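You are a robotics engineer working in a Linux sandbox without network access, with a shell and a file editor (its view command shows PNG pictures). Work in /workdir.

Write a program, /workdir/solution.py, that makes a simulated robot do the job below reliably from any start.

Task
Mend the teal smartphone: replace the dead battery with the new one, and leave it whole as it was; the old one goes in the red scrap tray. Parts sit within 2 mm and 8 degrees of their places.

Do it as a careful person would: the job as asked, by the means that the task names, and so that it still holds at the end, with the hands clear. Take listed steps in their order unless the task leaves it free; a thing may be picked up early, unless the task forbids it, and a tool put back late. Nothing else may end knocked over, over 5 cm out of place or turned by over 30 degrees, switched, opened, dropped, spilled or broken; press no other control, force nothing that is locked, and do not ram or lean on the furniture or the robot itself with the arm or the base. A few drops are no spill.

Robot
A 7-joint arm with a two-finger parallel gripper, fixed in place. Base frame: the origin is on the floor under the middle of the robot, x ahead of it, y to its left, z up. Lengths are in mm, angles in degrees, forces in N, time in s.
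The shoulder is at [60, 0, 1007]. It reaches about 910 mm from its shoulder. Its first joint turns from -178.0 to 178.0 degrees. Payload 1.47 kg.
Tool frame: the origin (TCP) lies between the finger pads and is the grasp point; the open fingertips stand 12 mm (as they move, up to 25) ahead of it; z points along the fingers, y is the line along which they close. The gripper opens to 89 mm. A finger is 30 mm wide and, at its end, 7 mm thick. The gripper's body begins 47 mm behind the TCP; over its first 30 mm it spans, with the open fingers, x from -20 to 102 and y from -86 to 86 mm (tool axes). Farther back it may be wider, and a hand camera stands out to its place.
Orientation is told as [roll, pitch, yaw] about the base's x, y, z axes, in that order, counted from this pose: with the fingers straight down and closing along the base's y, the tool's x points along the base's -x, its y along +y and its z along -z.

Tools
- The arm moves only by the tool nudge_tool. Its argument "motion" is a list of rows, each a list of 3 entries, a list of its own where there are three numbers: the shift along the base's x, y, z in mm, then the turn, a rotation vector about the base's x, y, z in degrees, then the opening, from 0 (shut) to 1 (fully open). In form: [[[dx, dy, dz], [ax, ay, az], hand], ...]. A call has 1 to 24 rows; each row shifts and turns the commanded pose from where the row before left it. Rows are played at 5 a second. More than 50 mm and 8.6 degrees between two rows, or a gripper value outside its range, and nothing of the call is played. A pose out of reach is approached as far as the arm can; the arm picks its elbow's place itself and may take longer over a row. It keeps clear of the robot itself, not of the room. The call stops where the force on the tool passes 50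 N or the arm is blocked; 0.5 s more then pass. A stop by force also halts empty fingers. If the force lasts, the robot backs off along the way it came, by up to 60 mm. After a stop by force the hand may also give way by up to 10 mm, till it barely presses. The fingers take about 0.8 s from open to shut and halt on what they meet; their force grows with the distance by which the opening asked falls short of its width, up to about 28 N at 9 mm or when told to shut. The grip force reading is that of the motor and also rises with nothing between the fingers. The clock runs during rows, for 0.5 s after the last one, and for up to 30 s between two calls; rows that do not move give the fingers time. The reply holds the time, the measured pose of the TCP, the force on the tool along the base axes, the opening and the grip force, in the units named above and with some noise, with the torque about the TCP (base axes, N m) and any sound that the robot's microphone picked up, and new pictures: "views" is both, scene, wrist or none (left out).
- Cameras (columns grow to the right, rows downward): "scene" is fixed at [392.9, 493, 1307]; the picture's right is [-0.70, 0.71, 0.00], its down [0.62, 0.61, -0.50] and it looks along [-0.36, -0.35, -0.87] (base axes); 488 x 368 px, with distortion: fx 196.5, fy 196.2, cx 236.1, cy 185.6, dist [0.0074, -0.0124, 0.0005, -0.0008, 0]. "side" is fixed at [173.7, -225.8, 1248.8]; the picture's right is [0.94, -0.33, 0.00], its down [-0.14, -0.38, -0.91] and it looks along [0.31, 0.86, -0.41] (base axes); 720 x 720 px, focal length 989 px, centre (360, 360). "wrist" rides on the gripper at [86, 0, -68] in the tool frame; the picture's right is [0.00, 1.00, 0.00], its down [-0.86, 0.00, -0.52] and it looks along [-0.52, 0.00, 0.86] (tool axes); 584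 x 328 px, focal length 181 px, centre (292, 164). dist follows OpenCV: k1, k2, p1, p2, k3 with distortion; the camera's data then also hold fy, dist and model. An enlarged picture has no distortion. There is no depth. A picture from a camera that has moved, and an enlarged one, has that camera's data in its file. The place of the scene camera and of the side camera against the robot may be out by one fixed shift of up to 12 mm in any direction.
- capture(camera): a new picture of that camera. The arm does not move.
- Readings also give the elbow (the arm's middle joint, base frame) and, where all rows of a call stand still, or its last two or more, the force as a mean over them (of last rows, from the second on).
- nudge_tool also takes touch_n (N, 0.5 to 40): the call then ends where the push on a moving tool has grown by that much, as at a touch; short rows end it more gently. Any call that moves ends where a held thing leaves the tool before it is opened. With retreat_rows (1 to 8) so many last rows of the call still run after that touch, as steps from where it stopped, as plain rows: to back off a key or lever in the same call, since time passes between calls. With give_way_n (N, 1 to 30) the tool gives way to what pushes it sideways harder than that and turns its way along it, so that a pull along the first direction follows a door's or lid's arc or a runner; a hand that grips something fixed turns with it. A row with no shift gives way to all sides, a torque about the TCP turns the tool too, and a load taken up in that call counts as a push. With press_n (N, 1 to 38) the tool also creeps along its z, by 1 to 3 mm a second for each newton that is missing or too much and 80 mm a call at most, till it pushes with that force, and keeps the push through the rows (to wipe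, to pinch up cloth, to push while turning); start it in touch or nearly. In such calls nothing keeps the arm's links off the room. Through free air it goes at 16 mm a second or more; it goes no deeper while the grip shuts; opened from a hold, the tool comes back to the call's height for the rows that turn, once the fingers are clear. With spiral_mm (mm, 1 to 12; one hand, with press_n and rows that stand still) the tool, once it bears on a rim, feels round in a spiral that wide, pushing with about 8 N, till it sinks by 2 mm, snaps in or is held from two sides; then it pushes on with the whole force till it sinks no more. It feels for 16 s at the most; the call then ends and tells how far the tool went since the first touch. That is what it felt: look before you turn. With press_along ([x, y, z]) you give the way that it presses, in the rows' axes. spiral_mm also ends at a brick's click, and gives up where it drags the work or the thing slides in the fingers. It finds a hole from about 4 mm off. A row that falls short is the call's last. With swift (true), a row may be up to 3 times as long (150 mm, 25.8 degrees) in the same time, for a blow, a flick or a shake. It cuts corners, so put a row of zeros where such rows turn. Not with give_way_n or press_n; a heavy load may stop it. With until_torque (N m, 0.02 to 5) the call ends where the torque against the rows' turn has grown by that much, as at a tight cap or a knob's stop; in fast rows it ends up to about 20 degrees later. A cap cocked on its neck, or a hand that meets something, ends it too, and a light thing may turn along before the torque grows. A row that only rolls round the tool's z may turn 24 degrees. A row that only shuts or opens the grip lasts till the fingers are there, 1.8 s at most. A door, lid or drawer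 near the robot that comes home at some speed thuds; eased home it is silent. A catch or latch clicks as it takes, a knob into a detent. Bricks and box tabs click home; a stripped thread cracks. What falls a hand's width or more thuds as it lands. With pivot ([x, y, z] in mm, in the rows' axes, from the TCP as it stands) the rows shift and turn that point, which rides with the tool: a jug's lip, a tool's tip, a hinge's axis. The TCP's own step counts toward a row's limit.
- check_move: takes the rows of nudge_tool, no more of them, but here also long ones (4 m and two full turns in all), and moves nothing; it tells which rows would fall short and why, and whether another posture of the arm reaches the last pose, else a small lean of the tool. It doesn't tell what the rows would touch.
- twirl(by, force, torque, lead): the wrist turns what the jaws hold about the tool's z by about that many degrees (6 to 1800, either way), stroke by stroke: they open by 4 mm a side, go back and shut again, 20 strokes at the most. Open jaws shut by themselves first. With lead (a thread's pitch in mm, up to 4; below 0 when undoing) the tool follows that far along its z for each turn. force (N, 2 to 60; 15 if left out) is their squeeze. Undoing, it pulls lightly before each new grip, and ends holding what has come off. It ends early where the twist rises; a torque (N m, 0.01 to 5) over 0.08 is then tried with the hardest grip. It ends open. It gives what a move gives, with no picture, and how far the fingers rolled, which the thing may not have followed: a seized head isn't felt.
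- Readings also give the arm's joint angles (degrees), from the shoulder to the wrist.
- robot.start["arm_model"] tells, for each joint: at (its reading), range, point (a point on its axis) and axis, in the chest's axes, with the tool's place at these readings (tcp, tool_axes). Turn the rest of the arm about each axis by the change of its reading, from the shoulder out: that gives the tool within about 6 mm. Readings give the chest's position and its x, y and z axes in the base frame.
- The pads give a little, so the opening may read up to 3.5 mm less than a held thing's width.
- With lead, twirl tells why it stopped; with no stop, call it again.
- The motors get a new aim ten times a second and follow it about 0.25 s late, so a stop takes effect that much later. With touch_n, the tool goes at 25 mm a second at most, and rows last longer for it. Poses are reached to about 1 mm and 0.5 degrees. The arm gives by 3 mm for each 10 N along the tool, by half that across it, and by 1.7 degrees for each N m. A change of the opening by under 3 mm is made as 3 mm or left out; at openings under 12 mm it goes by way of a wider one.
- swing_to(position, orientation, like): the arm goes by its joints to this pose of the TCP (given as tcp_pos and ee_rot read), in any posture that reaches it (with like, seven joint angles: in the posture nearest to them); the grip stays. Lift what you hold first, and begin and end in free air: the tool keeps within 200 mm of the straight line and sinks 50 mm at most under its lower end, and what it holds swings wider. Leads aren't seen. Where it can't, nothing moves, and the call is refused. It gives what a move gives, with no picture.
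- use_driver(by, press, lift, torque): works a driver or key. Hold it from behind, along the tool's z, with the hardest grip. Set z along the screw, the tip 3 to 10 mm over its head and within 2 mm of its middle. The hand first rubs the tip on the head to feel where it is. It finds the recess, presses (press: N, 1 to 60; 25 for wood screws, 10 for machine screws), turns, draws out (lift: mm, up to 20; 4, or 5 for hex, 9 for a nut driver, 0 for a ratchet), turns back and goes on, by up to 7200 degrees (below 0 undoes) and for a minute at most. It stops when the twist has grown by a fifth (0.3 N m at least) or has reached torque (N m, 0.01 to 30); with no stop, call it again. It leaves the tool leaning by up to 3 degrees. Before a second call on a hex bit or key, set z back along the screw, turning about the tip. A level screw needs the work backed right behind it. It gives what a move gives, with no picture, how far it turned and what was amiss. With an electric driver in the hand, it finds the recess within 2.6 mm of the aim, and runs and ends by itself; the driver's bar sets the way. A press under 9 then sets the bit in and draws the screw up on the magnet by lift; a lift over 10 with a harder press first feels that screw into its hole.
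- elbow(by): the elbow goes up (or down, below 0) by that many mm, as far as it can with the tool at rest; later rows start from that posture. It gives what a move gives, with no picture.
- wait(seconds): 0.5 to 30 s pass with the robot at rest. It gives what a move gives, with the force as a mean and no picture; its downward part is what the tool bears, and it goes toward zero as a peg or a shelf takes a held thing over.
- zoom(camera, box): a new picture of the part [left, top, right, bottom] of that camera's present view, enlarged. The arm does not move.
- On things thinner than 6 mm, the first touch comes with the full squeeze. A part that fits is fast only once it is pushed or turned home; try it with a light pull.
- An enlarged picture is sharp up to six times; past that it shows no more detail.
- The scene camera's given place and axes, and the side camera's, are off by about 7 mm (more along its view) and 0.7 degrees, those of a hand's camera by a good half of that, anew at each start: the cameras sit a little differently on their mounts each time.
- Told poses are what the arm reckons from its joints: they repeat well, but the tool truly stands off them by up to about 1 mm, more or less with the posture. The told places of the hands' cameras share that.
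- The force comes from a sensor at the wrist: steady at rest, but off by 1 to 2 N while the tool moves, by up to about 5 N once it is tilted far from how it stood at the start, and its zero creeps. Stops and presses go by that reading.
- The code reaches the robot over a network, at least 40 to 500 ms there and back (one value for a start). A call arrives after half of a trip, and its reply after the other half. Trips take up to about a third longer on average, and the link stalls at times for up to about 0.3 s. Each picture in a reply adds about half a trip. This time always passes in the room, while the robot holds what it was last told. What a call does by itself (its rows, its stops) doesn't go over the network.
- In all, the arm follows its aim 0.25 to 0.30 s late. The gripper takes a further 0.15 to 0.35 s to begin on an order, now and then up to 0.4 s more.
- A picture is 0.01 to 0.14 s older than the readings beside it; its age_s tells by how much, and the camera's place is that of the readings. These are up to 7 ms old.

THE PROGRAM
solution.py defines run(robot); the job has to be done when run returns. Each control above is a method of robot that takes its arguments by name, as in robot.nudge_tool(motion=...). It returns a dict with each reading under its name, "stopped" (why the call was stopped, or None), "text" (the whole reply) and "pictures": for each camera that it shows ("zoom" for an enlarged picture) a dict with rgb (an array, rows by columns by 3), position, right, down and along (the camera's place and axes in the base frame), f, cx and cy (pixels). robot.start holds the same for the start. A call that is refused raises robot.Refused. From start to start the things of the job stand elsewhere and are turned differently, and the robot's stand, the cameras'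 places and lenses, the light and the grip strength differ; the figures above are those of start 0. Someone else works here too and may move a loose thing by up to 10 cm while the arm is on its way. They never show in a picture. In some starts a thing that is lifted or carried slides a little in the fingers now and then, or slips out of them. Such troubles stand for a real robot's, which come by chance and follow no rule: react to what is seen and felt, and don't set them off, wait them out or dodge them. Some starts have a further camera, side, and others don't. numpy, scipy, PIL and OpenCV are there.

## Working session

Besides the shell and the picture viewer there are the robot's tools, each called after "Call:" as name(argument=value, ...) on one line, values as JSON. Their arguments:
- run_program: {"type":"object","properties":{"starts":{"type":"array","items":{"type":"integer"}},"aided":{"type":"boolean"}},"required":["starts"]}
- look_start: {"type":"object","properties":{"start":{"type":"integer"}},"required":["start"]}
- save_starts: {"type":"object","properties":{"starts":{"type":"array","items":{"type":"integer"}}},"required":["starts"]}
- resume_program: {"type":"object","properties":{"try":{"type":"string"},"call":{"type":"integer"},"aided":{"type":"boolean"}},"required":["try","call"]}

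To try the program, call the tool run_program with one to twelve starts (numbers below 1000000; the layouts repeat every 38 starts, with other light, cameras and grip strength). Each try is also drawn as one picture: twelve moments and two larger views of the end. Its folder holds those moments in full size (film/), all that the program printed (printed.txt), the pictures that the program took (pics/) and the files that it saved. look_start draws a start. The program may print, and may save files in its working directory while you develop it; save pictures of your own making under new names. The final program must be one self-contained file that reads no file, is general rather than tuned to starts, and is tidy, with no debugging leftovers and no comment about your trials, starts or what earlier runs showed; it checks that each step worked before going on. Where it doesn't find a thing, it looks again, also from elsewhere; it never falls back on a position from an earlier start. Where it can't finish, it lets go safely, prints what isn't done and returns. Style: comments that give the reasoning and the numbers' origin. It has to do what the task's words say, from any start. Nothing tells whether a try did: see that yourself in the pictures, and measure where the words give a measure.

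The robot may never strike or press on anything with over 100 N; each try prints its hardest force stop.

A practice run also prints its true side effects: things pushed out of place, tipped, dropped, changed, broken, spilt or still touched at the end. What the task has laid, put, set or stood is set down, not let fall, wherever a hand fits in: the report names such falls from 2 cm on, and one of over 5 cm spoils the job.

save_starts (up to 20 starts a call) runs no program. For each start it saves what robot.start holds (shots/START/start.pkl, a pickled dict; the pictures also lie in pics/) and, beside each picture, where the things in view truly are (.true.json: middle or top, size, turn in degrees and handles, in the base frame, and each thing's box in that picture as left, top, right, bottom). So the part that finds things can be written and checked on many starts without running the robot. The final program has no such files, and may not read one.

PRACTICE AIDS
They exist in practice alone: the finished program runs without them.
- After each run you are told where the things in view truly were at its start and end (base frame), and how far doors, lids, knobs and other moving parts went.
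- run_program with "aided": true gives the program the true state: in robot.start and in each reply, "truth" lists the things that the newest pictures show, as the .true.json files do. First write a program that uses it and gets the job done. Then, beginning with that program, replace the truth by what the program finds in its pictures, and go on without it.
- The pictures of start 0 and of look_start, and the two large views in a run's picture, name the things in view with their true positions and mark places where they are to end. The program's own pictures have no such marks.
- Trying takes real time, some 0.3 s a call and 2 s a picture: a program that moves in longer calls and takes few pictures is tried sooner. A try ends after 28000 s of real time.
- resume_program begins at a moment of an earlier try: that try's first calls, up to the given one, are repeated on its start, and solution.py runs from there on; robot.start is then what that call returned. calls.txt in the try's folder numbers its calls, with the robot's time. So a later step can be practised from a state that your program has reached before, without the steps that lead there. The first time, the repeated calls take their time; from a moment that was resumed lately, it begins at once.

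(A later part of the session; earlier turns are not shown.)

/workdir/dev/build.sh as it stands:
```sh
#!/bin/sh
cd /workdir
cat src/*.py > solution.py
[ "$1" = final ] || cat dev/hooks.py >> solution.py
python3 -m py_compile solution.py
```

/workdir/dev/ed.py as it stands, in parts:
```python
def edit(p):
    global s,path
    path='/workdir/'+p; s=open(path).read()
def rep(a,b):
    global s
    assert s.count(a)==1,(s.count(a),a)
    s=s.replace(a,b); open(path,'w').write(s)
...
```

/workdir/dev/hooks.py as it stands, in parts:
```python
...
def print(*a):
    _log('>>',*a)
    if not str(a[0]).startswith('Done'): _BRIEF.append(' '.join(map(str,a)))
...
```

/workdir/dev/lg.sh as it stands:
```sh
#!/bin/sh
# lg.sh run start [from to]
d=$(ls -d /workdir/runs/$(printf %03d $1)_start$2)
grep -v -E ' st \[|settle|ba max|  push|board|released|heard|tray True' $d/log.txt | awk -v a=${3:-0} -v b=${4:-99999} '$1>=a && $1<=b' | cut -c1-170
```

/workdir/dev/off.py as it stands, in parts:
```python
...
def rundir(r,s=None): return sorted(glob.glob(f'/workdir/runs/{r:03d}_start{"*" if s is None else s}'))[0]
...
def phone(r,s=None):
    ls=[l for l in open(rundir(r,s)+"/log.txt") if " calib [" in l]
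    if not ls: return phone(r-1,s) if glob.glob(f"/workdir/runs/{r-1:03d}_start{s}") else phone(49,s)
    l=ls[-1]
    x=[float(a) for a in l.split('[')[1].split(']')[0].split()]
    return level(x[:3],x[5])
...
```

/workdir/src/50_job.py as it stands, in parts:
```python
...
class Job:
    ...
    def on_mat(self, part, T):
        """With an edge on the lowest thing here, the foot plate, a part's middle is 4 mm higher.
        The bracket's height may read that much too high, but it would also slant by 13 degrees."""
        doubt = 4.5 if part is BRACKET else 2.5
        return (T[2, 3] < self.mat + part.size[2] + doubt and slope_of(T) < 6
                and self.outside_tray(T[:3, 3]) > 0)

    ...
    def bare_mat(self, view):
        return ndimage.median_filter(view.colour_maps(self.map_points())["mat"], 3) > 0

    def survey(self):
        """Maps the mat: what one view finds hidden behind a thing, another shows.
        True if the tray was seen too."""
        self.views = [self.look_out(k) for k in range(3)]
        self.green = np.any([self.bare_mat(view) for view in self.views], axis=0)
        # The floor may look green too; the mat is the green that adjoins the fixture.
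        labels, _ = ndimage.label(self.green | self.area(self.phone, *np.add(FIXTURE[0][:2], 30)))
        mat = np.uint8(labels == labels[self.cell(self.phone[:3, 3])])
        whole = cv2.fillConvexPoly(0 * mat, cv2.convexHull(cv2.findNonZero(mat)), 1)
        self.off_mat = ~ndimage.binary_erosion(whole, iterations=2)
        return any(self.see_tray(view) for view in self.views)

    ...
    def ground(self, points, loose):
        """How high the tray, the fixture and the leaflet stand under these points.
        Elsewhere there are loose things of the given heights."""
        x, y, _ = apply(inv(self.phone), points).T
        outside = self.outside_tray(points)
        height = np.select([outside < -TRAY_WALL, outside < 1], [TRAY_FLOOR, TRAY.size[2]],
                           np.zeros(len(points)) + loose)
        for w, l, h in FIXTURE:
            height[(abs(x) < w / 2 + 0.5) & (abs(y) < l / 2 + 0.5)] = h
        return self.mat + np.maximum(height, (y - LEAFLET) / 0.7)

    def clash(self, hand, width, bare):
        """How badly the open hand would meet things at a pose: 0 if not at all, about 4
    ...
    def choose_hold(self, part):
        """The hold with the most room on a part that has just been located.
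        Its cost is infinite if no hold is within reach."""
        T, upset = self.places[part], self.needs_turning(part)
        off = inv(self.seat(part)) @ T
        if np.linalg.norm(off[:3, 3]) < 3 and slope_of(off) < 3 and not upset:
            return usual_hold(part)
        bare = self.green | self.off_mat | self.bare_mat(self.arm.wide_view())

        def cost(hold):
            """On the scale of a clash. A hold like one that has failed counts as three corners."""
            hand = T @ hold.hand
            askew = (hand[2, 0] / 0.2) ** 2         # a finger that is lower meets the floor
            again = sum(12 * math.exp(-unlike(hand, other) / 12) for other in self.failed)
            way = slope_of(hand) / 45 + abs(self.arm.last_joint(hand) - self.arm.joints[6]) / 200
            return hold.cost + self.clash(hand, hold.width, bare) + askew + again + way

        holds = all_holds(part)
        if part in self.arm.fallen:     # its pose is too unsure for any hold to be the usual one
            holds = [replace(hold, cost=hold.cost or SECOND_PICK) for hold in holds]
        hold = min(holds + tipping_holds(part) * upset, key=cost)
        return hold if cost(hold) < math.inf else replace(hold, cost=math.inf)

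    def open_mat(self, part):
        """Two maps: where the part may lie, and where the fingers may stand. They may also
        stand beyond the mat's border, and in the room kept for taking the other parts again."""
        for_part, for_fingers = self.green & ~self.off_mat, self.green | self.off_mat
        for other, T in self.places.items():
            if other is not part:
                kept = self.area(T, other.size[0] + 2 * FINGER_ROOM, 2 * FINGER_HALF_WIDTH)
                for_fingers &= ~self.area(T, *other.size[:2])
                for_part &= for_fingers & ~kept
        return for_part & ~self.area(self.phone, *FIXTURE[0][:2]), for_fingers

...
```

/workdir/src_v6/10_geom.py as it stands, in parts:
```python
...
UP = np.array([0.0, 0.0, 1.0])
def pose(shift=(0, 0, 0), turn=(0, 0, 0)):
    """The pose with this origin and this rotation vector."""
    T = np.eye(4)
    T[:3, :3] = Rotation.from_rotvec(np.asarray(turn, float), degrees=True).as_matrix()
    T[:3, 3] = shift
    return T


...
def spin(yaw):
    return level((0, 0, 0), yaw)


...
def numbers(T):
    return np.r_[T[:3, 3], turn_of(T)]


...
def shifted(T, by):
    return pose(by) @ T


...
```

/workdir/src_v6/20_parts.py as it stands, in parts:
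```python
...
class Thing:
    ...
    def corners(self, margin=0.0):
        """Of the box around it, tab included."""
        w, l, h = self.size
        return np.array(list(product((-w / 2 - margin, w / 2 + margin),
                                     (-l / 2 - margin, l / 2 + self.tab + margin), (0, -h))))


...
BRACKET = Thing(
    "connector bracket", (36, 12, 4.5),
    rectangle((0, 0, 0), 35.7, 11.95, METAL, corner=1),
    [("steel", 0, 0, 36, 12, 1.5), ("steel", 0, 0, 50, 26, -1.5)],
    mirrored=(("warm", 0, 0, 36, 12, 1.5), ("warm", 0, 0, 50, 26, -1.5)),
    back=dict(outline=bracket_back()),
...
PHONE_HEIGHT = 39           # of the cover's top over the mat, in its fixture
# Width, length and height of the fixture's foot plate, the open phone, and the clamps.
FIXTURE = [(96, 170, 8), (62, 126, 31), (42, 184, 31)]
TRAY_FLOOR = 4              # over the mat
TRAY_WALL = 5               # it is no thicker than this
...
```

```bash
cd /workdir && cat dev/onphone.py; cat dev/hooks.py | head -150; sh dev/lg.sh 64 700 | tail -120 | head -70
```

```text
# ===== practice only: let go of the bracket over the open phone, on its way out and in =====
import random
_E={'out':False,'in':False}
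_take=Job.take
def _t(self,part):
    _take(self,part)
    way='in' if 'refit' in _J['step'] else 'out'
    if part is BRACKET and not _E[way] and self.hold.cost==0:
        _E[way]=True
        rng=random.Random(str(self.robot.start['joint angles'])+SEED+way)
        if rng.random()<.35: x,y,yaw=0,26.5,rng.uniform(-90,0)
        else: a=rng.uniform(0,2*math.pi); r=rng.uniform(0,22); x,y,yaw=r*math.cos(a),26.5+min(r*math.sin(a),8),rng.choice((-90,-90,rng.uniform(-110,-60)))
        if way=='in': self.carry(part,self.gate(part))
        self.carry(part,self.phone@level((x,y,0),yaw))
        _log('DROP',part.name,way,_rel(self.arm.hand@self.grip).round()); _BRIEF.append(f'[drop {way} {x:.0f} {y:.0f} {yaw:.0f}]')
        self.robot.nudge_tool(motion=[[[0,0,0],[0,0,0],min(1,(self.arm.width+8)/FULL_GAP)]]*3)
        self.arm.play([STILL]*3)
Job.take=_t
_persist=Job.persist
def _ps(self,what,*a):
    _J['step']=what
    if what in('refit the coil plate','refit the cover') or 'still' in what: return True
    return _persist(self,what,*a)
Job.persist=_ps

# ===================== development hooks =====================
import functools, sys, time, pickle
np.set_printoptions(precision=2, suppress=True, linewidth=200)
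_LOG=[]; _J={}; _BRIEF=[]
_print=print
def _log(*a):
    j=_J.get('job'); t=getattr(j.arm,'t',0) if j else 0
    _LOG.append(f"{t:6.0f} #{_J.get('calls',0):<4}"+' '.join(str(x) for x in a))
def print(*a):
    _log('>>',*a)
    if not str(a[0]).startswith('Done'): _BRIEF.append(' '.join(map(str,a)))
def _rel(T):
    j=_J['job']
    if T is None: return None
    return numbers(T) if j.phone is None else numbers(inv(j.phone)@T)
def _tr(p):
    t=_J.get('truth',{}).get({'cover':'smartphone cover'}.get(p.name,p.name)); j=_J['job']
    return '' if not t else f"T{apply(inv(j.phone),t['centre']).round().astype(int).tolist()} y{wrap(t['yaw']-45):.0f} t{t.get('tilt',0)}"
class _Proxy:
    def __init__(s,r): s._r=r; s.start=r.start; s.Refused=r.Refused
    def __getattr__(s,n):
        f=getattr(s._r,n)
        def g(**k):
            r=f(**k); _J['calls']=_J.get('calls',0)+1
            if 't' in r: _J['job'].arm.t=r['t']
            if 'elbow' in r: _J.setdefault('joints',[]).append(f"{_J['calls']} {n} {r['tcp_pos']} {r['ee_rot']} {r['joint angles']} {r['elbow']}")
            if r.get('heard'): _log('heard',r['heard'])
            if r.get('stopped') and 'as was asked' not in str(r['stopped']): _log('STOP',r['stopped'])
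            if 'out of reach' in r.get('text',''): _log('REACH',[l for l in r['text'].split('\n') if 'out of reach' in l][0][:300],r['joint angles'],r['tcp_pos'],r['ee_rot'])
            if r.get('truth'):
                t=r['truth']; t=t.get('things',t) if isinstance(t,dict) else t
                for x in t: _J.setdefault('truth',{})[x['name']]=x
            return r
        return g
def _wrap(cls,name,after):
    f=getattr(cls,name)
    @functools.wraps(f)
    def g(self,*a,**k):
        r=f(self,*a,**k); after(self,r,*a,**k); return r
    setattr(cls,name,g)
_fit=fit
def fit(view,edges,guess,spread,reach=4.0):
    T,q=_fit(view,edges,guess,spread,reach); _J.setdefault('q',[]).append(round(float(q),2)); return T,q
def _q():
    q=_J.get('q',[]); _J['q']=[]; return q if len(q)<4 else (q[0],max(q),len(q),q[-1])
_VIEWS=[]
def _keep(arm,v,*a): _VIEWS.append((_J['calls'],arm.hand.copy(),v.pose.copy(),arm.gains.copy()))
_wrap(Arm,'close_view',_keep); _wrap(Arm,'wide_view',_keep)
_wrap(Job,'spot_phone',lambda j,r,v:_log('spot',None if r is None else numbers(r),_q()))
_wrap(Job,'find_phone',lambda j,r:_log('gains',j.arm.gains))
_wrap(Job,'calibrate',lambda j,r:_log('calib',numbers(j.phone),'cam',numbers(inv(pose((0,86,68),(148.85,0,0)))@j.arm.camera),_q()))
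_wrap(Job,'touch',lambda j,r,T,d:_log('touch',round(r-T[2,3],2),'F',j.arm.force-j.arm.tare))
_wrap(Job,'sight',lambda j,r,p,g:_log('sight',p.name,*(['none at',_rel(g)[:3].round()] if r is None else [_rel(r[0]).round(1),'q%.2f m%.2f'%(r[1],j.merit(p,r)),'DOWN'*(r.look is not p)]),'n',len(_J.pop('q',[])),_tr(p)))
_wrap(Job,'measure',lambda j,r,p,l,g:_log('measure',p.name,_rel(r[0]).round(1),'q%.2f'%r[1],'n',len(_J.pop('q',[])),_tr(p)))
_wrap(Job,'see_tray',lambda j,r,*a:(r or _q()) and r and _log('tray',r,_rel(j.tray),_q()))
_wrap(Job,'free_spot',lambda j,r,p,*a:_log('spot for',p.name,_rel(r)))
_wrap(Job,'see_grip',lambda j,r,p:_log('grip',p.name,numbers(j.hold.hand@j.grip),_q(),j.arm.gap))
_wrap(Job,'take',lambda j,r,p:_log('picked',p.name,numbers(j.hold.hand@j.grip),j.arm.gap))
_wrap(Job,'choose_hold',lambda j,r,p:r.cost and _log('HOLD',p.name,'turn',r.turn,numbers(spin(-r.turn)@r.hand)[[1,3]].round(),'cost %.1f'%r.cost,'slope %.0f'%slope_of(j.places[p]@r.hand)))
_wrap(Job,'straddle',lambda j,r,p,h,g:h.cost and _log('straddle',numbers(inv(g)@j.arm.hand),'F',j.arm.force))
_wrap(Arm,'set_gap',lambda a,r,g:sys._getframe(2).f_code.co_name=='pinch' and _log('  shut',g,a.gap,a.force))
_wrap(Job,'see_board',lambda j,r:_log('board',_rel(r),_q()))
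_wrap(Job,'release',lambda j,r:_log('released'))
_wrap(Arm,'settle',lambda a,r,g,t:_log('  settle',numbers(inv(g)@a.hand),'F',a.force))
_play=Arm.play
def _p(self,steps,**o):
    r=_play(self,steps,**o)
    if sys._getframe(1).f_code.co_name=='push':
        j=_J['job']; _log('    push',_rel(self.hand@j.grip if self.held else self.hand)[[0,1,2,5]],'F',(self.force-self.tare)@j.phone[:3,:3])
    if sys._getframe(1).f_code.co_name=='settle' and _J.get('verbose'):
        _log('    st',numbers(inv(sys._getframe(1).f_locals['goal'])@self.hand))
    return r
Arm.play=_p
_J['verbose']=False
_ls=least_squares
def least_squares(f,x,**k):
    r=_ls(f,x,**k); _log('ba max',abs(r.fun).max().round(1),'rms',r.fun.std().round(2),r.fun.round(1) if _J.get('verbose') else ''); return r
_init=Job.__init__
def _i(self,robot): _J['job']=self; _init(self,robot)
Job.__init__=_i
_run=run
def run(robot):
    t0=time.process_time()
    try: _run(_Proxy(robot))
    finally:
        open('log.txt','w').write('\n'.join(_LOG)+'\n'); open('joints.txt','w').write('\n'.join(_J['joints'])+'\n'); pickle.dump(_VIEWS,open('views.pkl','wb'))
        _print(' | '.join(b.split('): ')[-1] for b,c in zip(_BRIEF,['']+_BRIEF) if b!=c and not(c.startswith('[drop') and 'slipped' in b))[:900],'cpu %.0f'%(time.process_time()-t0))
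if hasattr(Job,'drag'):
    _mv=Arm.move
    def _m(self,goal,step=40.0,rest=1,**o):
        if 'press_n' in o: _log('DRAG from',_rel(self.hand).round(1),'to',_rel(goal)[:3].round(1),'F',self.force)
        r=_mv(self,goal,step,rest,**o)
        if 'press_n' in o: _log('DRAG end',_rel(self.hand).round(1),'F',self.force,r)
        return r
    Arm.move=_m
_sg=Job.sight
def _s(self,*a):
    if getattr(self.arm,'t',0)>_J.setdefault('t0',getattr(self.arm,'t',0))+1700: raise RuntimeError('practice time cut')
    return _sg(self,*a)
Job.sight=_s
   129 #97  measure connector bracket [-0.5 26.9 -1.8 -0.   0.   0.1] q0.92 n 2 T[0, 27, -4] y0 t0
   147 #114   shut 37 37.2 [-0.2  -0.02 -0.1 ]
   149 #115   shut 0 36.0 [ 0.57  0.81 -0.13]
   150 #116 picked connector bracket [-0.34  0.35 -0.47 -0.2  -0.08 -0.4 ] 36.0
   154 #118 DROP connector bracket out [  4.  26.   9.  -1.   0. -66.]
   159 #121 >> Setback (take out the connector bracket): it slipped out of the fingers
   185 #135 sight connector bracket [  3.8  25.5   0.6  -0.1   0.1 111. ] q0.88 m0.69  n 213 T[4, 26, -2] y-68 t5
   195 #137 measure connector bracket [  3.8  26.5   0.6  -0.1  -0.1 -69. ] q0.79 n 2 T[4, 26, -2] y-68 t5
   195 #138 HOLD connector bracket turn 0 [0. 0.] cost 4.0 slope 0
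   212 #150 straddle [-0.34  0.01  1.11 -0.09 -0.31  0.11] F [ 0.2  0.  -0.3]
   214 #151   shut 37 36.9 [ 0.22 -0.01 -0.22]
   216 #152   shut 0 0.0 [ 0.94 -0.33  1.76]
   217 #153   shut 45.0 44.8 [0.01 0.25 1.34]
   217 #153 >> Setback (take out the connector bracket): the fingers do not close on it
   250 #168 sight connector bracket [ -3.7 -22.    2.    5.1  10.6  -0.5] q0.32 m0.25 DOWN n 258 T[68, 21, -37] y85 t0
   270 #173 sight connector bracket [ 67.2  21.4 -34.9  -0.    0.   84.6] q1.00 m0.74  n 248 T[68, 21, -37] y85 t0
   279 #175 measure connector bracket [ 67.1  21.9 -34.5   0.   -0.  -95.3] q1.00 n 2 T[68, 21, -37] y85 t0
   279 #176 >> Done: take out the connector bracket
   291 #185 measure dead battery [ -0.3 -13.   -3.6  -0.    0.   -0. ] q0.75 n 2 T[0, -6, -6] y0 t0
   301 #192   shut 43 42.8 [ 0.06 -0.21 -0.04]
   303 #193   shut 0 42.0 [ 0.01 -0.21  0.  ]
   304 #194 picked dead battery [-0.1   0.06 -0.15 -0.03  0.42 -0.11] 42.0
   310 #199 grip dead battery [-0.13 -0.24 -0.41  0.18  0.41 -0.18] [0.84] 42.0
   335 #215 measure dead battery [-131.8   44.4  -30.4    0.    -0.  -104. ] q0.89 n 2 T[-125, 43, -33] y-104 t0
   335 #215 >> Done: put the dead battery in the scrap tray
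   365 #227 sight new battery [-190.4 -113.9  -22.4   -0.1    0.     1.2] q0.98 m0.98  n 443 T[-191, -108, -25] y1 t0
   381 #229 measure new battery [-190.6 -114.   -22.4   -0.1    0.     1.3] q0.97 n 2 T[-191, -108, -25] y1 t0
   400 #246   shut 43 42.8 [ 0.12  0.06 -0.02]
   402 #247   shut 0 42.0 [0.08 0.07 0.1 ]
   403 #248 picked new battery [-0.15  0.19 -0.31  0.07 -0.05  0.3 ] 42.0
   408 #253 grip new battery [-0.08  0.11 -0.28  0.2  -0.15 -0.09] [0.88] 42.0
   431 #271 measure new battery [  0.1 -12.6  -3.6  -0.1  -0.    0.2] q0.93 n 2 T[0, -6, -6] y0 t0
   441 #278 touch 0.08 F [ 0.18 -0.21  0.31]
   441 #278 >> Done: fit the new battery
   454 #288 measure connector bracket [ 67.4  22.  -34.5   0.    0.  -95.2] q1.00 n 2 T[68, 21, -37] y85 t0
   471 #300   shut 37 36.9 [0.4  0.14 0.26]
   472 #301   shut 0 36.0 [0.42 0.11 0.37]
   474 #302 picked connector bracket [-0.12  0.65 -0.06  0.1   0.    0.3 ] 36.0
   478 #305 DROP connector bracket in [  1.  27.   9.   0.  -0. -89.]
   483 #308 >> Setback (refit the connector bracket): it slipped out of the fingers
   508 #321 sight connector bracket [ 0.3 26.7  1.1  0.   0.  89.1] q0.67 m0.58  n 205 T[0, 27, -2] y90 t4
   545 #330 sight connector bracket [-0.2 26.4 -0.2 -0.4  8.1 89.6] q0.76 m0.58  n 372 T[0, 27, -2] y90 t4
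   555 #332 measure connector bracket [  0.3  27.   -0.3  -8.1  -0.4 -89.7] q0.63 n 2 T[0, 27, -2] y90 t4
   555 #333 HOLD connector bracket turn 0 [0. 0.] cost 4.0 slope 7
   576 #349 >> Setback (refit the connector bracket): the fingers do not get down beside it
   602 #363 sight connector bracket [ 0.4 26.2  1.8 -0.  -0.  89.1] q0.68 m0.59  n 206 T[0, 27, -2] y90 t4
   612 #365 measure connector bracket [  0.4  26.6   1.8   0.   -0.  -91.1] q0.63 n 2 T[0, 27, -2] y90 t4
   612 #366 HOLD connector bracket turn 90 [0. 0.] cost 4.0 slope 0
   634 #381 straddle [ 0.52  0.11 -0.14 -0.   -0.09  0.23] F [0.1 0.4 0. ]
   636 #382   shut 13 13.2 [-0.07  0.16  0.63]
   637 #383   shut 0 0.0 [0.38 0.62 2.72]
   639 #384   shut 21.0 20.8 [-0.13  0.49  2.38]
   639 #384 >> Setback (refit the connector bracket): the fingers do not close on it
   661 #396 sight connector bracket [14.3 54.5 -5.6 -0.   0.  91.7] q0.27 m0.39  n 202 T[-7, 28, 2] y87 t90
   685 #403 sight connector bracket [ -4.3 -27.9  -0.8  -0.   -0.   -0.3] q0.53 m0.49  n 278 T[-7, 28, 2] y87 t90
   710 #409 sight connector bracket [-198.5   25.3  -11.4   41.9   48.6   52.6] q0.41 m0.40  n 151 T[-7, 28, 2] y87 t90
   734 #415 sight connector bracket [-181.3   -3.4  -12.2  -26.8   31.7   -5.2] q0.32 m0.33  n 158 T[-7, 28, 2] y87 t90
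   761 #421 sight connector bracket none at [-235.  -30.  -18.] n 84 T[-7, 28, 2] y87 t90
   782 #425 sight connector bracket none at [-235.  -45.  -18.] n 120 T[-7, 28, 2] y87 t90
   821 #436 sight connector bracket none at [-255.  -92.  -18.] n 124 T[-7, 28, 2] y87 t90
   844 #443 sight connector bracket [ 2.5 48.6 -1.1 -0.   0.   0.4] q0.41 m0.43  n 190 T[-7, 28, 2] y87 t90
   862 #447 sight connector bracket none at [-263.   52.  -18.] n 0 T[-7, 28, 2] y87 t90
   885 #453 sight connector bracket none at [-253.   -0.  -18.] n 0 T[-7, 28, 2] y87 t90
   904 #457 sight connector bracket none at [-253.  -20.  -18.] n 4 T[-7, 28, 2] y87 t90
   924 #462 sight connector bracket none at [-253.  -35.  -18.] n 16 T[-7, 28, 2] y87 t90
   952 #471 sight connector bracket none at [-251.  122.  -18.] n 72 T[-7, 28, 2] y87 t90
   967 #475 sight connector bracket none at [-251.  107.  -18.] n 0 T[-7, 28, 2] y87 t90
   978 #478 measure connector bracket [ -4.1 -28.2  -0.8  -0.    0.  179.9] q0.42 n 2 T[-7, 28, 2] y87 t90
   978 #479 HOLD connector bracket turn 0 [0. 0.] cost 4.0 slope 0
   997 #488 DRAG from [ -4.  -28.   21.4   0.3   0.2  -0.2] to [ 8.4 -6.3 21.4] F [-0.2  0.4  0.3]
```

```bash
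cd /workdir && cat dev/off.py; cat dev/resumebuild.py; cat dev/ed.py
```

```text
import sys,time,json,pickle,glob
from PIL import Image
for f in ('10_geom','20_parts','30_vision','40_arm','45_holds','50_job'): exec(open(f'/workdir/src/{f}.py').read())
np.set_printoptions(precision=2, suppress=True, linewidth=200)
def rundir(r,s=None): return sorted(glob.glob(f'/workdir/runs/{r:03d}_start{"*" if s is None else s}'))[0]
def views(r,s=None):
    d=rundir(r,s); out={}
    fs=[f for f in sorted(glob.glob(d+'/pics/*.png'),key=lambda f:int(f.split('/')[-1].split('_')[0])) if '/000_' not in f and 'scene' not in f and 'side' not in f]
    vs=pickle.load(open(d+'/views.pkl','rb')); fs=fs[len(fs)-len(vs):] if len(fs)==len(vs)+1 else fs
    for f,(n,hand,at,gains) in zip(fs,vs):
        f=[f]
        c=json.load(open(f[0].replace('.png','.json'))); c['rgb']=np.array(Image.open(f[0]).convert('RGB'))
        v=View(c,at,gains); v.hand=hand; v.file=f[0]; out[n]=v
    return out
def phone(r,s=None):
    ls=[l for l in open(rundir(r,s)+"/log.txt") if " calib [" in l]
    if not ls: return phone(r-1,s) if glob.glob(f"/workdir/runs/{r-1:03d}_start{s}") else phone(49,s)
    l=ls[-1]
    x=[float(a) for a in l.split('[')[1].split(']')[0].split()]
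    return level(x[:3],x[5])
def project(v,P):
    p=apply(inv(v.pose),P); return p[:,:2]/p[:,2:]*v.focal+v.centre
def draw(v,edges,T,scale=1,reach=1.5,gain=1):
    im=cv2.resize(np.clip(v.rgb*gain,0,255).astype(np.uint8),None,fx=scale,fy=scale)
    p,m,al,_=silhouette(edges,T,v.eye); px=np.linalg.norm(p-v.eye,axis=1).mean()/v.focal
    off,st=match(v,p,m,al,edges[:,7:],reach,px)
    for q,q2,o,s in zip(project(v,p)*scale,project(v,p+off[:,None]*m)*scale,off,st):
        ok=s>7 and abs(o)<max(.3,px)
        cv2.circle(im,(int(q[0]),int(q[1])),1,(0,255,0) if ok else (255,0,255),-1)
        if not ok and s>7: cv2.circle(im,(int(q2[0]),int(q2[1])),1,(255,255,0),-1)
    return im,off,st
def save(ims,n=2,f='/workdir/pics/a.png'):
    ims=list(ims)
    while len(ims)%n: ims.append(ims[0]*0)
    Image.fromarray(np.vstack([np.hstack(ims[i:i+n]) for i in range(0,len(ims),n)])).save(f)
def sides(v,T,e,reach):
    p,m,al,_=silhouette(e,T,v.eye); px=np.linalg.norm(p-v.eye,axis=1).mean()/v.focal
    off,st=match(v,p,m,al,e[:,7:],reach,px); out=(e[:,3:5]@T[:3,:2].T); off=off/(m*out).sum(1)
    r=[]
    for n in ((-1,0),(1,0),(0,1),(0,-1)):
        k=(e[:,3]==n[0])&(e[:,4]==n[1])
        if k.any(): r.append(f'{np.median((e[k,:2]@np.abs(n))+off[k]*sum(n)):6.2f}({np.median(st[k]):3.0f})')
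    return ' '.join(r)
def events(kind,part,runs):
    """(run, start, call, numbers) of the log lines of that kind."""
    for r in runs:
        for d in sorted(glob.glob(f'/workdir/runs/{r:03d}_start*')):
            s=int(d.split('start')[-1])
            for l in open(d+'/log.txt'):
                if f' {kind} {part} [' in l:
                    yield r,s,int(l.split('#')[1].split()[0]),np.array(l.split('[')[1].split(']')[0].split(),float)
_V={}
def view(r,s,n):
    if (r,s) not in _V: _V.clear(); _V[r,s]=views(r,s)
    return _V[r,s][n]
"""resumebuild.py RUN START CALL STEPINDEX NSTEPS: debug build that goes on from a logged moment."""
exec(open('/workdir/dev/off.py').read())
import re,os
r,s,n,k,m=map(int,sys.argv[1:6]); d=rundir(r,s)
_,hand,at,gains=[v for v in pickle.load(open(d+'/views.pkl','rb')) if v[0]<=n][-1]
P=phone(r,s); places={}; last=None
for l in open(d+'/log.txt'):
    if int(re.search(r'#(\d+)',l)[1])>n: break
    q=re.search(r'(measure|DROP) ([a-z ]+?)(?: in| out)? \[([^\]]+)\]',l)
    if q: places[q[2]]=[float(x) for x in q[3].split()]; last=q[2]
os.system('sh /workdir/dev/build.sh')
open('/workdir/solution.py','a').write(f'''
_run0=run
def run(robot):
    st=dict(robot.wait(seconds=0.5)); st['pictures']=robot.capture(camera='wrist')['pictures']; st.setdefault('chest position',[0,0,1006.8])
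    class R:
        start=st; Refused=robot.Refused
        def __getattr__(s,n): return getattr(robot,n)
    _i0=Job.__init__
    def i(j,rb):
        _i0(j,rb); j.phone=np.array({P.tolist()}); j.arm.camera=np.array({(inv(hand)@at).tolist()}); j.arm.gains=np.array({gains.tolist()})
        by={{p.name:p for p in (COVER,COIL,BRACKET,DEAD_BATTERY,NEW_BATTERY)}}
        j.places={{p:j.seat(p) for p in (COVER,COIL,BRACKET,DEAD_BATTERY)}}
        for a,x in {places}.items(): j.places[by[a]]=j.phone@pose(x[:3],x[3:])
        j.arm.fallen.add(by[{last!r}])
    Job.__init__=i
    _p0=Job.persist; c=[-1]
    def p(j,what,*a):
        c[0]+=1
        return _p0(j,what,*a) if {k}<=c[0]<{k+m} or what=='stand clear' else True
    Job.persist=p
    _run0(R())
''')
def edit(p):
    global s,path
    path='/workdir/'+p; s=open(path).read()
def rep(a,b):
    global s
    assert s.count(a)==1,(s.count(a),a)
    s=s.replace(a,b); open(path,'w').write(s)
def between(a,b,new):
    global s
    i=s.index(a); j=s.index(b,i) if b else len(s)
    s=s[:i]+new+s[j:]; open(path,'w').write(s)
```

```bash
cd /workdir && cp -r src src_v7pre && python3 - <<'EOF'
exec(open('/workdir/dev/ed.py').read())
edit('src/20_parts.py')
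rep('''# Width, length and height of the fixture's foot plate, the open phone, and the clamps.
FIXTURE = [(96, 170, 8), (62, 126, 31), (42, 184, 31)]
''','''FOOT_PLATE = (96, 170)      # of the fixture
# Blocks in the phone's frame, each as x, y, width, length, and height over the mat: foot plate,
# open phone, clamps; then board, shield, battery, speaker and camera module.
FIXTURE = [(0, 0, *FOOT_PLATE, 8), (0, 0, 62, 126, 31), (0, 0, 42, 184, 31),
           (0, 39, 50, 38, 33), (11.6, 47, 19, 13, 34.4), (0, -12.6, 42, 58, 35.4),
           (0, -50.5, 48, 15, 36), (-15, 47.5, 13, 13, 37.5)]
''')
edit('src/50_job.py')
rep('''*np.add(FIXTURE[0][:2], 30)''','''*np.add(FOOT_PLATE, 30)''')
rep('''*FIXTURE[0][:2]), for_fingers''','''*FOOT_PLATE), for_fingers''')
rep('''        for w, l, h in FIXTURE:
            height[(abs(x) < w / 2 + 0.5) & (abs(y) < l / 2 + 0.5)] = h
''','''        for bx, by, w, l, h in FIXTURE:
            height[(abs(x - bx) < w / 2 + 0.5) & (abs(y - by) < l / 2 + 0.5)] = h
''')
EOF
grep -n "FIXTURE\|FOOT_PLATE" src/*.py dev/*.py
grep -h -A1 "measure connector" runs/064_start*/log.txt | grep -B1 HOLD | grep -v '^--' | cut -c1-150 | head -120
```

```text
src/20_parts.py:183:FOOT_PLATE = (96, 170)      # of the fixture
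src/20_parts.py:186:FIXTURE = [(0, 0, *FOOT_PLATE, 8), (0, 0, 62, 126, 31), (0, 0, 42, 184, 31),
src/50_job.py:403:        labels, _ = ndimage.label(self.green | self.area(self.phone, *np.add(FOOT_PLATE, 30)))
src/50_job.py:426:        for bx, by, w, l, h in FIXTURE:
src/50_job.py:472:        return for_part & ~self.area(self.phone, *FOOT_PLATE), for_fingers
   195 #137 measure connector bracket [  3.8  26.5   0.6  -0.1  -0.1 -69. ] q0.79 n 2 T[4, 26, -2] y-68 t5
   195 #138 HOLD connector bracket turn 0 [0. 0.] cost 4.0 slope 0
   555 #332 measure connector bracket [  0.3  27.   -0.3  -8.1  -0.4 -89.7] q0.63 n 2 T[0, 27, -2] y90 t4
   555 #333 HOLD connector bracket turn 0 [0. 0.] cost 4.0 slope 7
   612 #365 measure connector bracket [  0.4  26.6   1.8   0.   -0.  -91.1] q0.63 n 2 T[0, 27, -2] y90 t4
   612 #366 HOLD connector bracket turn 90 [0. 0.] cost 4.0 slope 0
   978 #478 measure connector bracket [ -4.1 -28.2  -0.8  -0.    0.  179.9] q0.42 n 2 T[-7, 28, 2] y87 t90
   978 #479 HOLD connector bracket turn 0 [0. 0.] cost 4.0 slope 0
  1390 #589 measure connector bracket [  5.4 -28.   -0.7   0.   -0.  179.9] q0.42 n 2 T[-7, 29, 2] y87 t90
  1390 #590 HOLD connector bracket turn 90 [0. 0.] cost 4.0 slope 0
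  1834 #711 measure connector bracket [   6.6  -28.4   -0.3   -0.     0.  -180. ] q0.42 n 2 T[-7, 29, 2] y87 t90
  1834 #712 HOLD connector bracket turn 90 [21. 15.] cost 4.8 slope 15
   225 #145 measure connector bracket [  0.7  24.    1.5  -0.   -0.  -91.2] q0.76 n 2 T[-1, 24, -4] y-89 t5
   225 #146 HOLD connector bracket turn 0 [0. 0.] cost 4.0 slope 0
   560 #239 measure connector bracket [  0.   26.8   2.1  -4.   -2.5 -87.7] q0.71 n 2 T[-1, 27, -4] y-87 t4
   560 #240 HOLD connector bracket turn 270 [0. 0.] cost 4.0 slope 4
   980 #463 measure connector bracket [ -1.4  25.4   2.4  -0.    0.  -67.4] q0.68 n 2 T[-3, 27, -2] y-67 t2
   980 #464 HOLD connector bracket turn 0 [0. 0.] cost 4.0 slope 0
  1153 #537 measure connector bracket [  1.2 -29.2   1.8   0.    0.  -70.6] q1.00 n 2 T[0, -28, -3] y-70 t0
  1153 #538 HOLD connector bracket turn 0 [0. 0.] cost 4.0 slope 0
   202 #134 measure connector bracket [-19.3  34.1   1.1   0.1   0.1 -89.1] q0.74 n 2 T[-19, 34, 0] y-90 t2
   202 #135 HOLD connector bracket turn 0 [0. 0.] cost 4.0 slope 0
   487 #304 measure connector bracket [ -9.4  18.6   1.1  -0.   -0.  -93.4] q0.89 n 2 T[-9, 19, -2] y-92 t5
   487 #305 HOLD connector bracket turn 0 [0. 0.] cost 4.0 slope 0
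   544 #333 measure connector bracket [ -9.1  11.   -0.2  -5.5  -1.8 -94. ] q0.82 n 2 T[-9, 11, -2] y-94 t5
   544 #334 HOLD connector bracket turn 270 [0. 0.] cost 4.0 slope 5
   612 #370 measure connector bracket [ -8.2  10.7   0.1  -5.   -3.6 -95.4] q0.84 n 2 T[-9, 11, -2] y-95 t5
   612 #371 HOLD connector bracket turn 90 [21. 15.] cost 4.8 slope 10
   665 #395 measure connector bracket [ -8.5  11.9  -0.1  -0.1  -0.1 -97.3] q0.92 n 2 T[-9, 12, -2] y-96 t5
   665 #396 HOLD connector bracket turn 90 [-22.   0.] cost 4.5 slope 0
   295 #160 measure connector bracket [  0.8  28.8   1.8  -0.    0.  -39.7] q0.89 n 2 T[1, 28, 0] y-40 t2
   295 #161 HOLD connector bracket turn 90 [0. 0.] cost 4.0 slope 0
   637 #334 measure connector bracket [  8.3  34.7   0.3  -7.   -7.1 -88.3] q0.79 n 2 T[9, 34, -2] y-90 t5
   637 #335 HOLD connector bracket turn 270 [0. 0.] cost 4.0 slope 9
   705 #362 measure connector bracket [  7.7  35.   -0.4  -6.9  -5.7 -88.7] q0.79 n 2 T[9, 34, -2] y-90 t5
   705 #363 HOLD connector bracket turn 0 [0. 0.] cost 4.0 slope 8
   767 #390 measure connector bracket [  7.4  35.1  -0.3  -6.9  -8.3 -87.7] q0.71 n 2 T[9, 34, -2] y-90 t5
   767 #391 HOLD connector bracket turn 270 [-21. -15.] cost 4.8 slope 5
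   826 #415 measure connector bracket [  8.7  35.6   0.4  -0.1  -0.1 -91.2] q0.82 n 2 T[9, 36, -2] y-90 t5
   826 #416 HOLD connector bracket turn 270 [22.  0.] cost 4.5 slope 0
   193 #137 measure connector bracket [  -7.7   35.2    1.    -1.4   11.5 -102.1] q1.00 n 2 T[-8, 36, -1] y-102 t11
   193 #138 HOLD connector bracket turn 0 [0. 0.] cost 4.0 slope 10
   249 #166 measure connector bracket [  -7.8   35.3    0.9   -5.    12.3 -101.6] q0.97 n 2 T[-8, 36, -1] y-102 t11
   249 #167 HOLD connector bracket turn 270 [0. 0.] cost 4.0 slope 12
   309 #197 measure connector bracket [  -7.8   35.4    0.9   -6.1   12.7 -101.4] q0.97 n 2 T[-8, 36, -1] y-102 t11
   309 #198 HOLD connector bracket turn 0 [-14.  60.] cost 5.0 slope 48
   367 #223 measure connector bracket [  -5.9   35.5   -1.1   -5.6    7.7 -105.3] q0.82 n 2 T[-6, 36, -3] y-105 t6
   367 #224 HOLD connector bracket turn 270 [-22.   0.] cost 4.5 slope 8
   435 #256 measure connector bracket [  -6.5   36.    -1.1   -5.7    7.5 -107.7] q0.84 n 2 T[-7, 37, -3] y-107 t6
   435 #257 HOLD connector bracket turn 270 [21. 15.] cost 4.8 slope 17
   505 #290 measure connector bracket [  -6.9   36.6   -1.    -0.     0.  -109.6] q0.92 n 2 T[-7, 37, -3] y-109 t7
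   505 #291 HOLD connector bracket turn 90 [-28.  60.] cost 5.5 slope 60
   563 #316 measure connector bracket [  -5.8   36.3   -1.1   -0.     0.  -111.8] q0.79 n 2 T[-6, 37, -3] y-112 t6
   563 #317 HOLD connector bracket turn 0 [13. 15.] cost 4.8 slope 15
   626 #347 measure connector bracket [  -1.9   35.2   -1.3   -0.     0.  -109.3] q0.74 n 2 T[-2, 36, -4] y-109 t0
   626 #348 HOLD connector bracket turn 270 [ -6. -45.] cost 5.2 slope 45
   702 #386 measure connector bracket [  -2.4   35.4   -1.5   -0.     0.  -109. ] q0.71 n 2 T[-2, 36, -4] y-109 t0
   702 #387 HOLD connector bracket turn 0 [  7. -45.] cost 4.8 slope 45
   758 #412 measure connector bracket [   0.1   39.    -1.4    0.     0.  -108.5] q0.89 n 2 T[0, 40, -4] y-108 t0
   758 #413 HOLD connector bracket turn 270 [-6. 30.] cost 4.8 slope 30
   830 #451 measure connector bracket [  -0.3   39.    -1.6   -0.     0.  -108.5] q0.84 n 2 T[0, 40, -4] y-108 t0
   830 #452 HOLD connector bracket turn 0 [-18.  60.] cost 5.5 slope 60
   170 #121 measure connector bracket [ -6.3   8.3   0.6  -0.1  -0.1 -81.8] q0.97 n 2 T[-7, 8, -3] y-80 t5
   170 #122 HOLD connector bracket turn 0 [0. 0.] cost 4.0 slope 0
   226 #153 measure connector bracket [ -6.5  17.7   0.4  -5.   -1.4 -84. ] q0.95 n 2 T[-7, 18, -3] y-83 t5
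   226 #154 HOLD connector bracket turn 90 [0. 0.] cost 4.0 slope 5
   282 #186 measure connector bracket [ -6.3  17.6   1.7  -0.    0.  -88. ] q0.92 n 2 T[-7, 18, -3] y-87 t5
   282 #187 HOLD connector bracket turn 90 [-22.   0.] cost 4.5 slope 0
   333 #211 measure connector bracket [ -6.3  18.3   0.3  -7.4  -1.7 -86.8] q0.97 n 2 T[-7, 18, -3] y-87 t5
   333 #212 HOLD connector bracket turn 0 [ 1. 30.] cost 4.0 slope 27
   393 #247 measure connector bracket [ -5.3   7.1   0.6  -4.2  -4.1 -87.6] q0.95 n 2 T[-5, 6, -3] y-88 t5
   393 #248 HOLD connector bracket turn 90 [-28.  60.] cost 5.5 slope 55
   813 #459 measure connector bracket [ -0.2  27.4   0.8  -4.5  -2.5 -90. ] q0.63 n 2 T[-1, 27, -3] y-90 t4
   813 #460 HOLD connector bracket turn 0 [0. 0.] cost 4.0 slope 5
   923 #505 measure connector bracket [ -0.7  27.4   0.7  -3.7  -4.3 -89.7] q0.63 n 2 T[-1, 27, -3] y-90 t4
   923 #506 HOLD connector bracket turn 270 [0. 0.] cost 4.0 slope 5
  1089 #564 measure connector bracket [ -0.2  26.9   2.3  -0.   -0.  -91.2] q0.66 n 2 T[-1, 27, -3] y-90 t4
  1089 #565 HOLD connector bracket turn 270 [22.  0.] cost 4.5 slope 0
  1212 #608 measure connector bracket [ -0.1  26.3   2.4  -0.   -0.  -90.4] q0.66 n 2 T[-1, 27, -3] y-89 t4
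  1212 #609 HOLD connector bracket turn 0 [-14.  60.] cost 5.0 slope 60
   215 #142 measure connector bracket [  3.2  11.7   0.2  -0.   -0.  -83.5] q0.68 n 2 T[3, 12, -1] y-83 t1
   215 #143 HOLD connector bracket turn 0 [0. 0.] cost 4.0 slope 0
   653 #345 measure connector bracket [  9.1  19.6  -0.9  -5.   -4.1 -84.5] q0.71 n 2 T[9, 20, -2] y-85 t5
   653 #346 HOLD connector bracket turn 270 [0. 0.] cost 4.0 slope 6
   185 #139 measure connector bracket [  1.3  25.3   1.2  -0.1  -0.1 -51.5] q0.92 n 2 T[0, 26, -2] y-50 t4
   185 #140 HOLD connector bracket turn 90 [0. 0.] cost 4.0 slope 0
   546 #357 measure connector bracket [-10.3  31.2   1.7  -0.    0.  -84.2] q0.76 n 2 T[-11, 32, 0] y-84 t2
   546 #358 HOLD connector bracket turn 0 [0. 0.] cost 4.0 slope 0
   437 #209 measure connector bracket [   1.9   24.6    1.9   -0.     0.  -101.7] q0.58 n 2 T[1, 25, -2] y-100 t5
   437 #210 HOLD connector bracket turn 0 [0. 0.] cost 4.0 slope 0
   498 #245 measure connector bracket [   3.3   30.6    1.    -0.1   -0.  -101.6] q0.71 n 2 T[2, 31, -2] y-100 t5
   498 #246 HOLD connector bracket turn 90 [0. 0.] cost 4.0 slope 0
   554 #278 measure connector bracket [ -0.3  32.8   1.1  -0.   -0.  -98.3] q0.76 n 2 T[-1, 33, -2] y-97 t5
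   554 #279 HOLD connector bracket turn 90 [21. 15.] cost 4.8 slope 15
   604 #303 measure connector bracket [  0.7  33.5   1.9   0.   -0.  -98.7] q0.66 n 2 T[0, 34, -2] y-97 t5
   604 #304 HOLD connector bracket turn 0 [-14.  60.] cost 5.0 slope 60
   662 #332 measure connector bracket [  2.2  39.4   0.9  -0.1  -0.  -99.8] q0.79 n 2 T[1, 40, -2] y-98 t5
   662 #333 HOLD connector bracket turn 0 [13. 15.] cost 4.8 slope 15
   718 #363 measure connector bracket [ -1.8  39.9   0.6   7.1  -8.4 -99.2] q0.79 n 2 T[-3, 40, -2] y-99 t13
   718 #364 HOLD connector bracket turn 0 [-13. -15.] cost 4.8 slope 5
   768 #387 measure connector bracket [ -1.9  40.5   0.5   7.9 -10.3 -96.8] q0.92 n 2 T[-2, 41, -2] y-97 t13
   768 #388 HOLD connector bracket turn 90 [-21. -15.] cost 4.8 slope 19
  1058 #566 measure connector bracket [  0.6  27.9   2.2  -0.   -0.  -22.8] q0.95 n 2 T[0, 27, -2] y-22 t4
  1058 #567 HOLD connector bracket turn 0 [0. 0.] cost 4.0 slope 0
  1117 #601 measure connector bracket [ -6.5  29.2   0.2  -0.   -0.  -21.3] q0.89 n 2 T[-6, 29, -2] y-20 t5
  1117 #602 HOLD connector bracket turn 270 [0. 0.] cost 4.0 slope 0
  1173 #635 measure connector bracket [-11.2  19.    0.8  -2.8  -5.6 -23. ] q0.95 n 2 T[-11, 19, -2] y-23 t5
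  1173 #636 HOLD connector bracket turn 90 [22.  0.] cost 4.5 slope 6
  1219 #659 measure connector bracket [ -3.2  11.8   2.1   0.   -0.  -22.9] q0.95 n 2 T[-3, 12, -1] y-23 t0
  1219 #660 HOLD connector bracket turn 0 [-12.   0.] cost 4.5 slope 0
   430 #302 measure connector bracket [ -1.   14.9   1.1  -0.1  -0.1 -98.7] q0.89 n 2 T[-2, 15, -1] y-99 t1
   430 #303 HOLD connector bracket turn 0 [0. 0.] cost 4.0 slope 0
   180 #128 measure connector bracket [  15.2   22.7   -0.3   -2.4   -6.1 -101.2] q0.55 n 2 T[15, 23, -2] y-101 t5
   180 #129 HOLD connector bracket turn 0 [0. 0.] cost 4.0 slope 6
   234 #158 measure connector bracket [  15.8   22.7    1.2   -0.    -0.  -104.8] q0.71 n 2 T[15, 23, -2] y-104 t5
   234 #159 HOLD connector bracket turn 270 [0. 0.] cost 4.0 slope 0
   521 #335 measure connector bracket [ 12.1  25.5   1.1  -5.   -5.3 -90.6] q0.55 n 2 T[12, 25, -1] y-92 t178
   521 #336 HOLD connector bracket turn 90 [-28.  60.] cost -4.0 slope 53
   625 #388 measure connector bracket [ 116.1   27.9  -34.5    0.    -0.  -119.9] q1.00 n 2 T[116, 27, -37] y60 t180
   625 #389 HOLD connector bracket turn 90 [-28.  60.] cost -4.0 slope 60
```

```bash
cd /workdir && python3 - <<'EOF'
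exec(open('/workdir/dev/ed.py').read())
edit('src/50_job.py')
rep('''        bare = self.green | self.off_mat | self.bare_mat(self.arm.wide_view())

        def cost(hold):
            """On the scale of a clash. A hold like one that has failed counts as three corners."""
            hand = T @ hold.hand
''','''        bare = self.green | self.off_mat | self.bare_mat(self.arm.wide_view())
        if not self.on_mat(part, T):        # it may lie lower than it seems, by a view's error
            T = shifted(T, -1.5 * UP)

        def cost(hold):
            """On the scale of a clash. A hold like one that has failed counts as three corners."""
            hand = T @ hold.hand
''')
EOF
cat > /tmp/h.py <<'EOF'
exec(open('/workdir/dev/off.py').read())
import re
class FakeArm(Arm):
    def __init__(s): s.shoulder=np.array([60,0,1007.]); s.fallen={BRACKET}; s.joints=np.array([0,0,0,0,0,0,-100.])
    def wide_view(s): return None
for s in range(700,711):
    j=Job.__new__(Job); j.arm=FakeArm(); j.phone=phone(64,s); j.tray=None; j.places={}; j.face_down=set(); j.failed=[]
    j.green=np.ones((281,281),bool); j.off_mat=~j.green; j.bare_mat=lambda v:j.green
    L=open(rundir(64,s)+'/log.txt').read().split('\n'); first=False
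    for a,b in zip(L,L[1:]):
        if 'DROP' in a: first=True
        if first and 'measure connector' in a and 'HOLD' in b:
            first=False
            x=np.array(a.split('[')[1].split(']')[0].split(),float); j.places[BRACKET]=j.phone@pose(x[:3],x[3:])
            h=j.choose_hold(BRACKET); lo=shifted(j.places[BRACKET],-1.5*UP)
            print(s,x,a.split('T[')[1],'| old',b.split('bracket')[1][:22],'| new',h.turn,numbers(spin(-h.turn)@h.hand)[[1,3]].round(),'clash %.1f'%j.clash(lo@h.hand,h.width,j.green))
EOF
python3 /tmp/h.py
```

```text
700 [  3.8  26.5   0.6  -0.1  -0.1 -69. ] 4, 26, -2] y-68 t5 | old  turn 0 [0. 0.] cost 4 | new 90 [ -8. -15.] clash 0.0
700 [  0.3  27.   -0.3  -8.1  -0.4 -89.7] 0, 27, -2] y90 t4 | old  turn 0 [0. 0.] cost 4 | new 90 [ 1. 15.] clash 0.1
701 [  0.7  24.    1.5  -0.   -0.  -91.2] -1, 24, -4] y-89 t5 | old  turn 0 [0. 0.] cost 4 | new 90 [0. 0.] clash 0.0
701 [ -1.4  25.4   2.4  -0.    0.  -67.4] -3, 27, -2] y-67 t2 | old  turn 0 [0. 0.] cost 4 | new 90 [0. 0.] clash 0.0
702 [-19.3  34.1   1.1   0.1   0.1 -89.1] -19, 34, 0] y-90 t2 | old  turn 0 [0. 0.] cost 4 | new 0 [0. 0.] clash 0.0
702 [ -9.4  18.6   1.1  -0.   -0.  -93.4] -9, 19, -2] y-92 t5 | old  turn 0 [0. 0.] cost 4 | new 90 [0. 0.] clash 0.3
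703 [  0.8  28.8   1.8  -0.    0.  -39.7] 1, 28, 0] y-40 t2 | old  turn 90 [0. 0.] cost  | new 90 [0. 0.] clash 0.0
703 [  8.3  34.7   0.3  -7.   -7.1 -88.3] 9, 34, -2] y-90 t5 | old  turn 270 [0. 0.] cost | new 90 [-11.   0.] clash 0.0
704 [  -7.7   35.2    1.    -1.4   11.5 -102.1] -8, 36, -1] y-102 t11 | old  turn 0 [0. 0.] cost 4 | new 90 [ -1. -15.] clash 0.2
705 [ -6.3   8.3   0.6  -0.1  -0.1 -81.8] -7, 8, -3] y-80 t5 | old  turn 0 [0. 0.] cost 4 | new 0 [0. 0.] clash 0.0
705 [ -0.2  27.4   0.8  -4.5  -2.5 -90. ] -1, 27, -3] y-90 t4 | old  turn 0 [0. 0.] cost 4 | new 90 [-11.   0.] clash 0.1
706 [  3.2  11.7   0.2  -0.   -0.  -83.5] 3, 12, -1] y-83 t1 | old  turn 0 [0. 0.] cost 4 | new 0 [0. 0.] clash 0.2
706 [  9.1  19.6  -0.9  -5.   -4.1 -84.5] 9, 20, -2] y-85 t5 | old  turn 270 [0. 0.] cost | new 90 [ 8. 15.] clash 0.1
707 [  1.3  25.3   1.2  -0.1  -0.1 -51.5] 0, 26, -2] y-50 t4 | old  turn 90 [0. 0.] cost  | new 90 [0. 0.] clash 0.2
707 [-10.3  31.2   1.7  -0.    0.  -84.2] -11, 32, 0] y-84 t2 | old  turn 0 [0. 0.] cost 4 | new 90 [0. 0.] clash 0.0
708 [   1.9   24.6    1.9   -0.     0.  -101.7] 1, 25, -2] y-100 t5 | old  turn 0 [0. 0.] cost 4 | new 90 [-11.   0.] clash 0.0
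708 [  0.6  27.9   2.2  -0.   -0.  -22.8] 0, 27, -2] y-22 t4 | old  turn 0 [0. 0.] cost 4 | new 0 [0. 0.] clash 0.3
709 [ -1.   14.9   1.1  -0.1  -0.1 -98.7] -2, 15, -1] y-99 t1 | old  turn 0 [0. 0.] cost 4 | new 180 [-6.  0.] clash 0.0
710 [  15.2   22.7   -0.3   -2.4   -6.1 -101.2] 15, 23, -2] y-101 t5 | old  turn 0 [0. 0.] cost 4 | new 90 [ 8. 15.] clash 0.1
710 [ 12.1  25.5   1.1  -5.   -5.3 -90.6] 12, 25, -1] y-92 t178 | old  turn 90 [-28.  60.] c | new 90 [-11.   0.] clash 0.0
```

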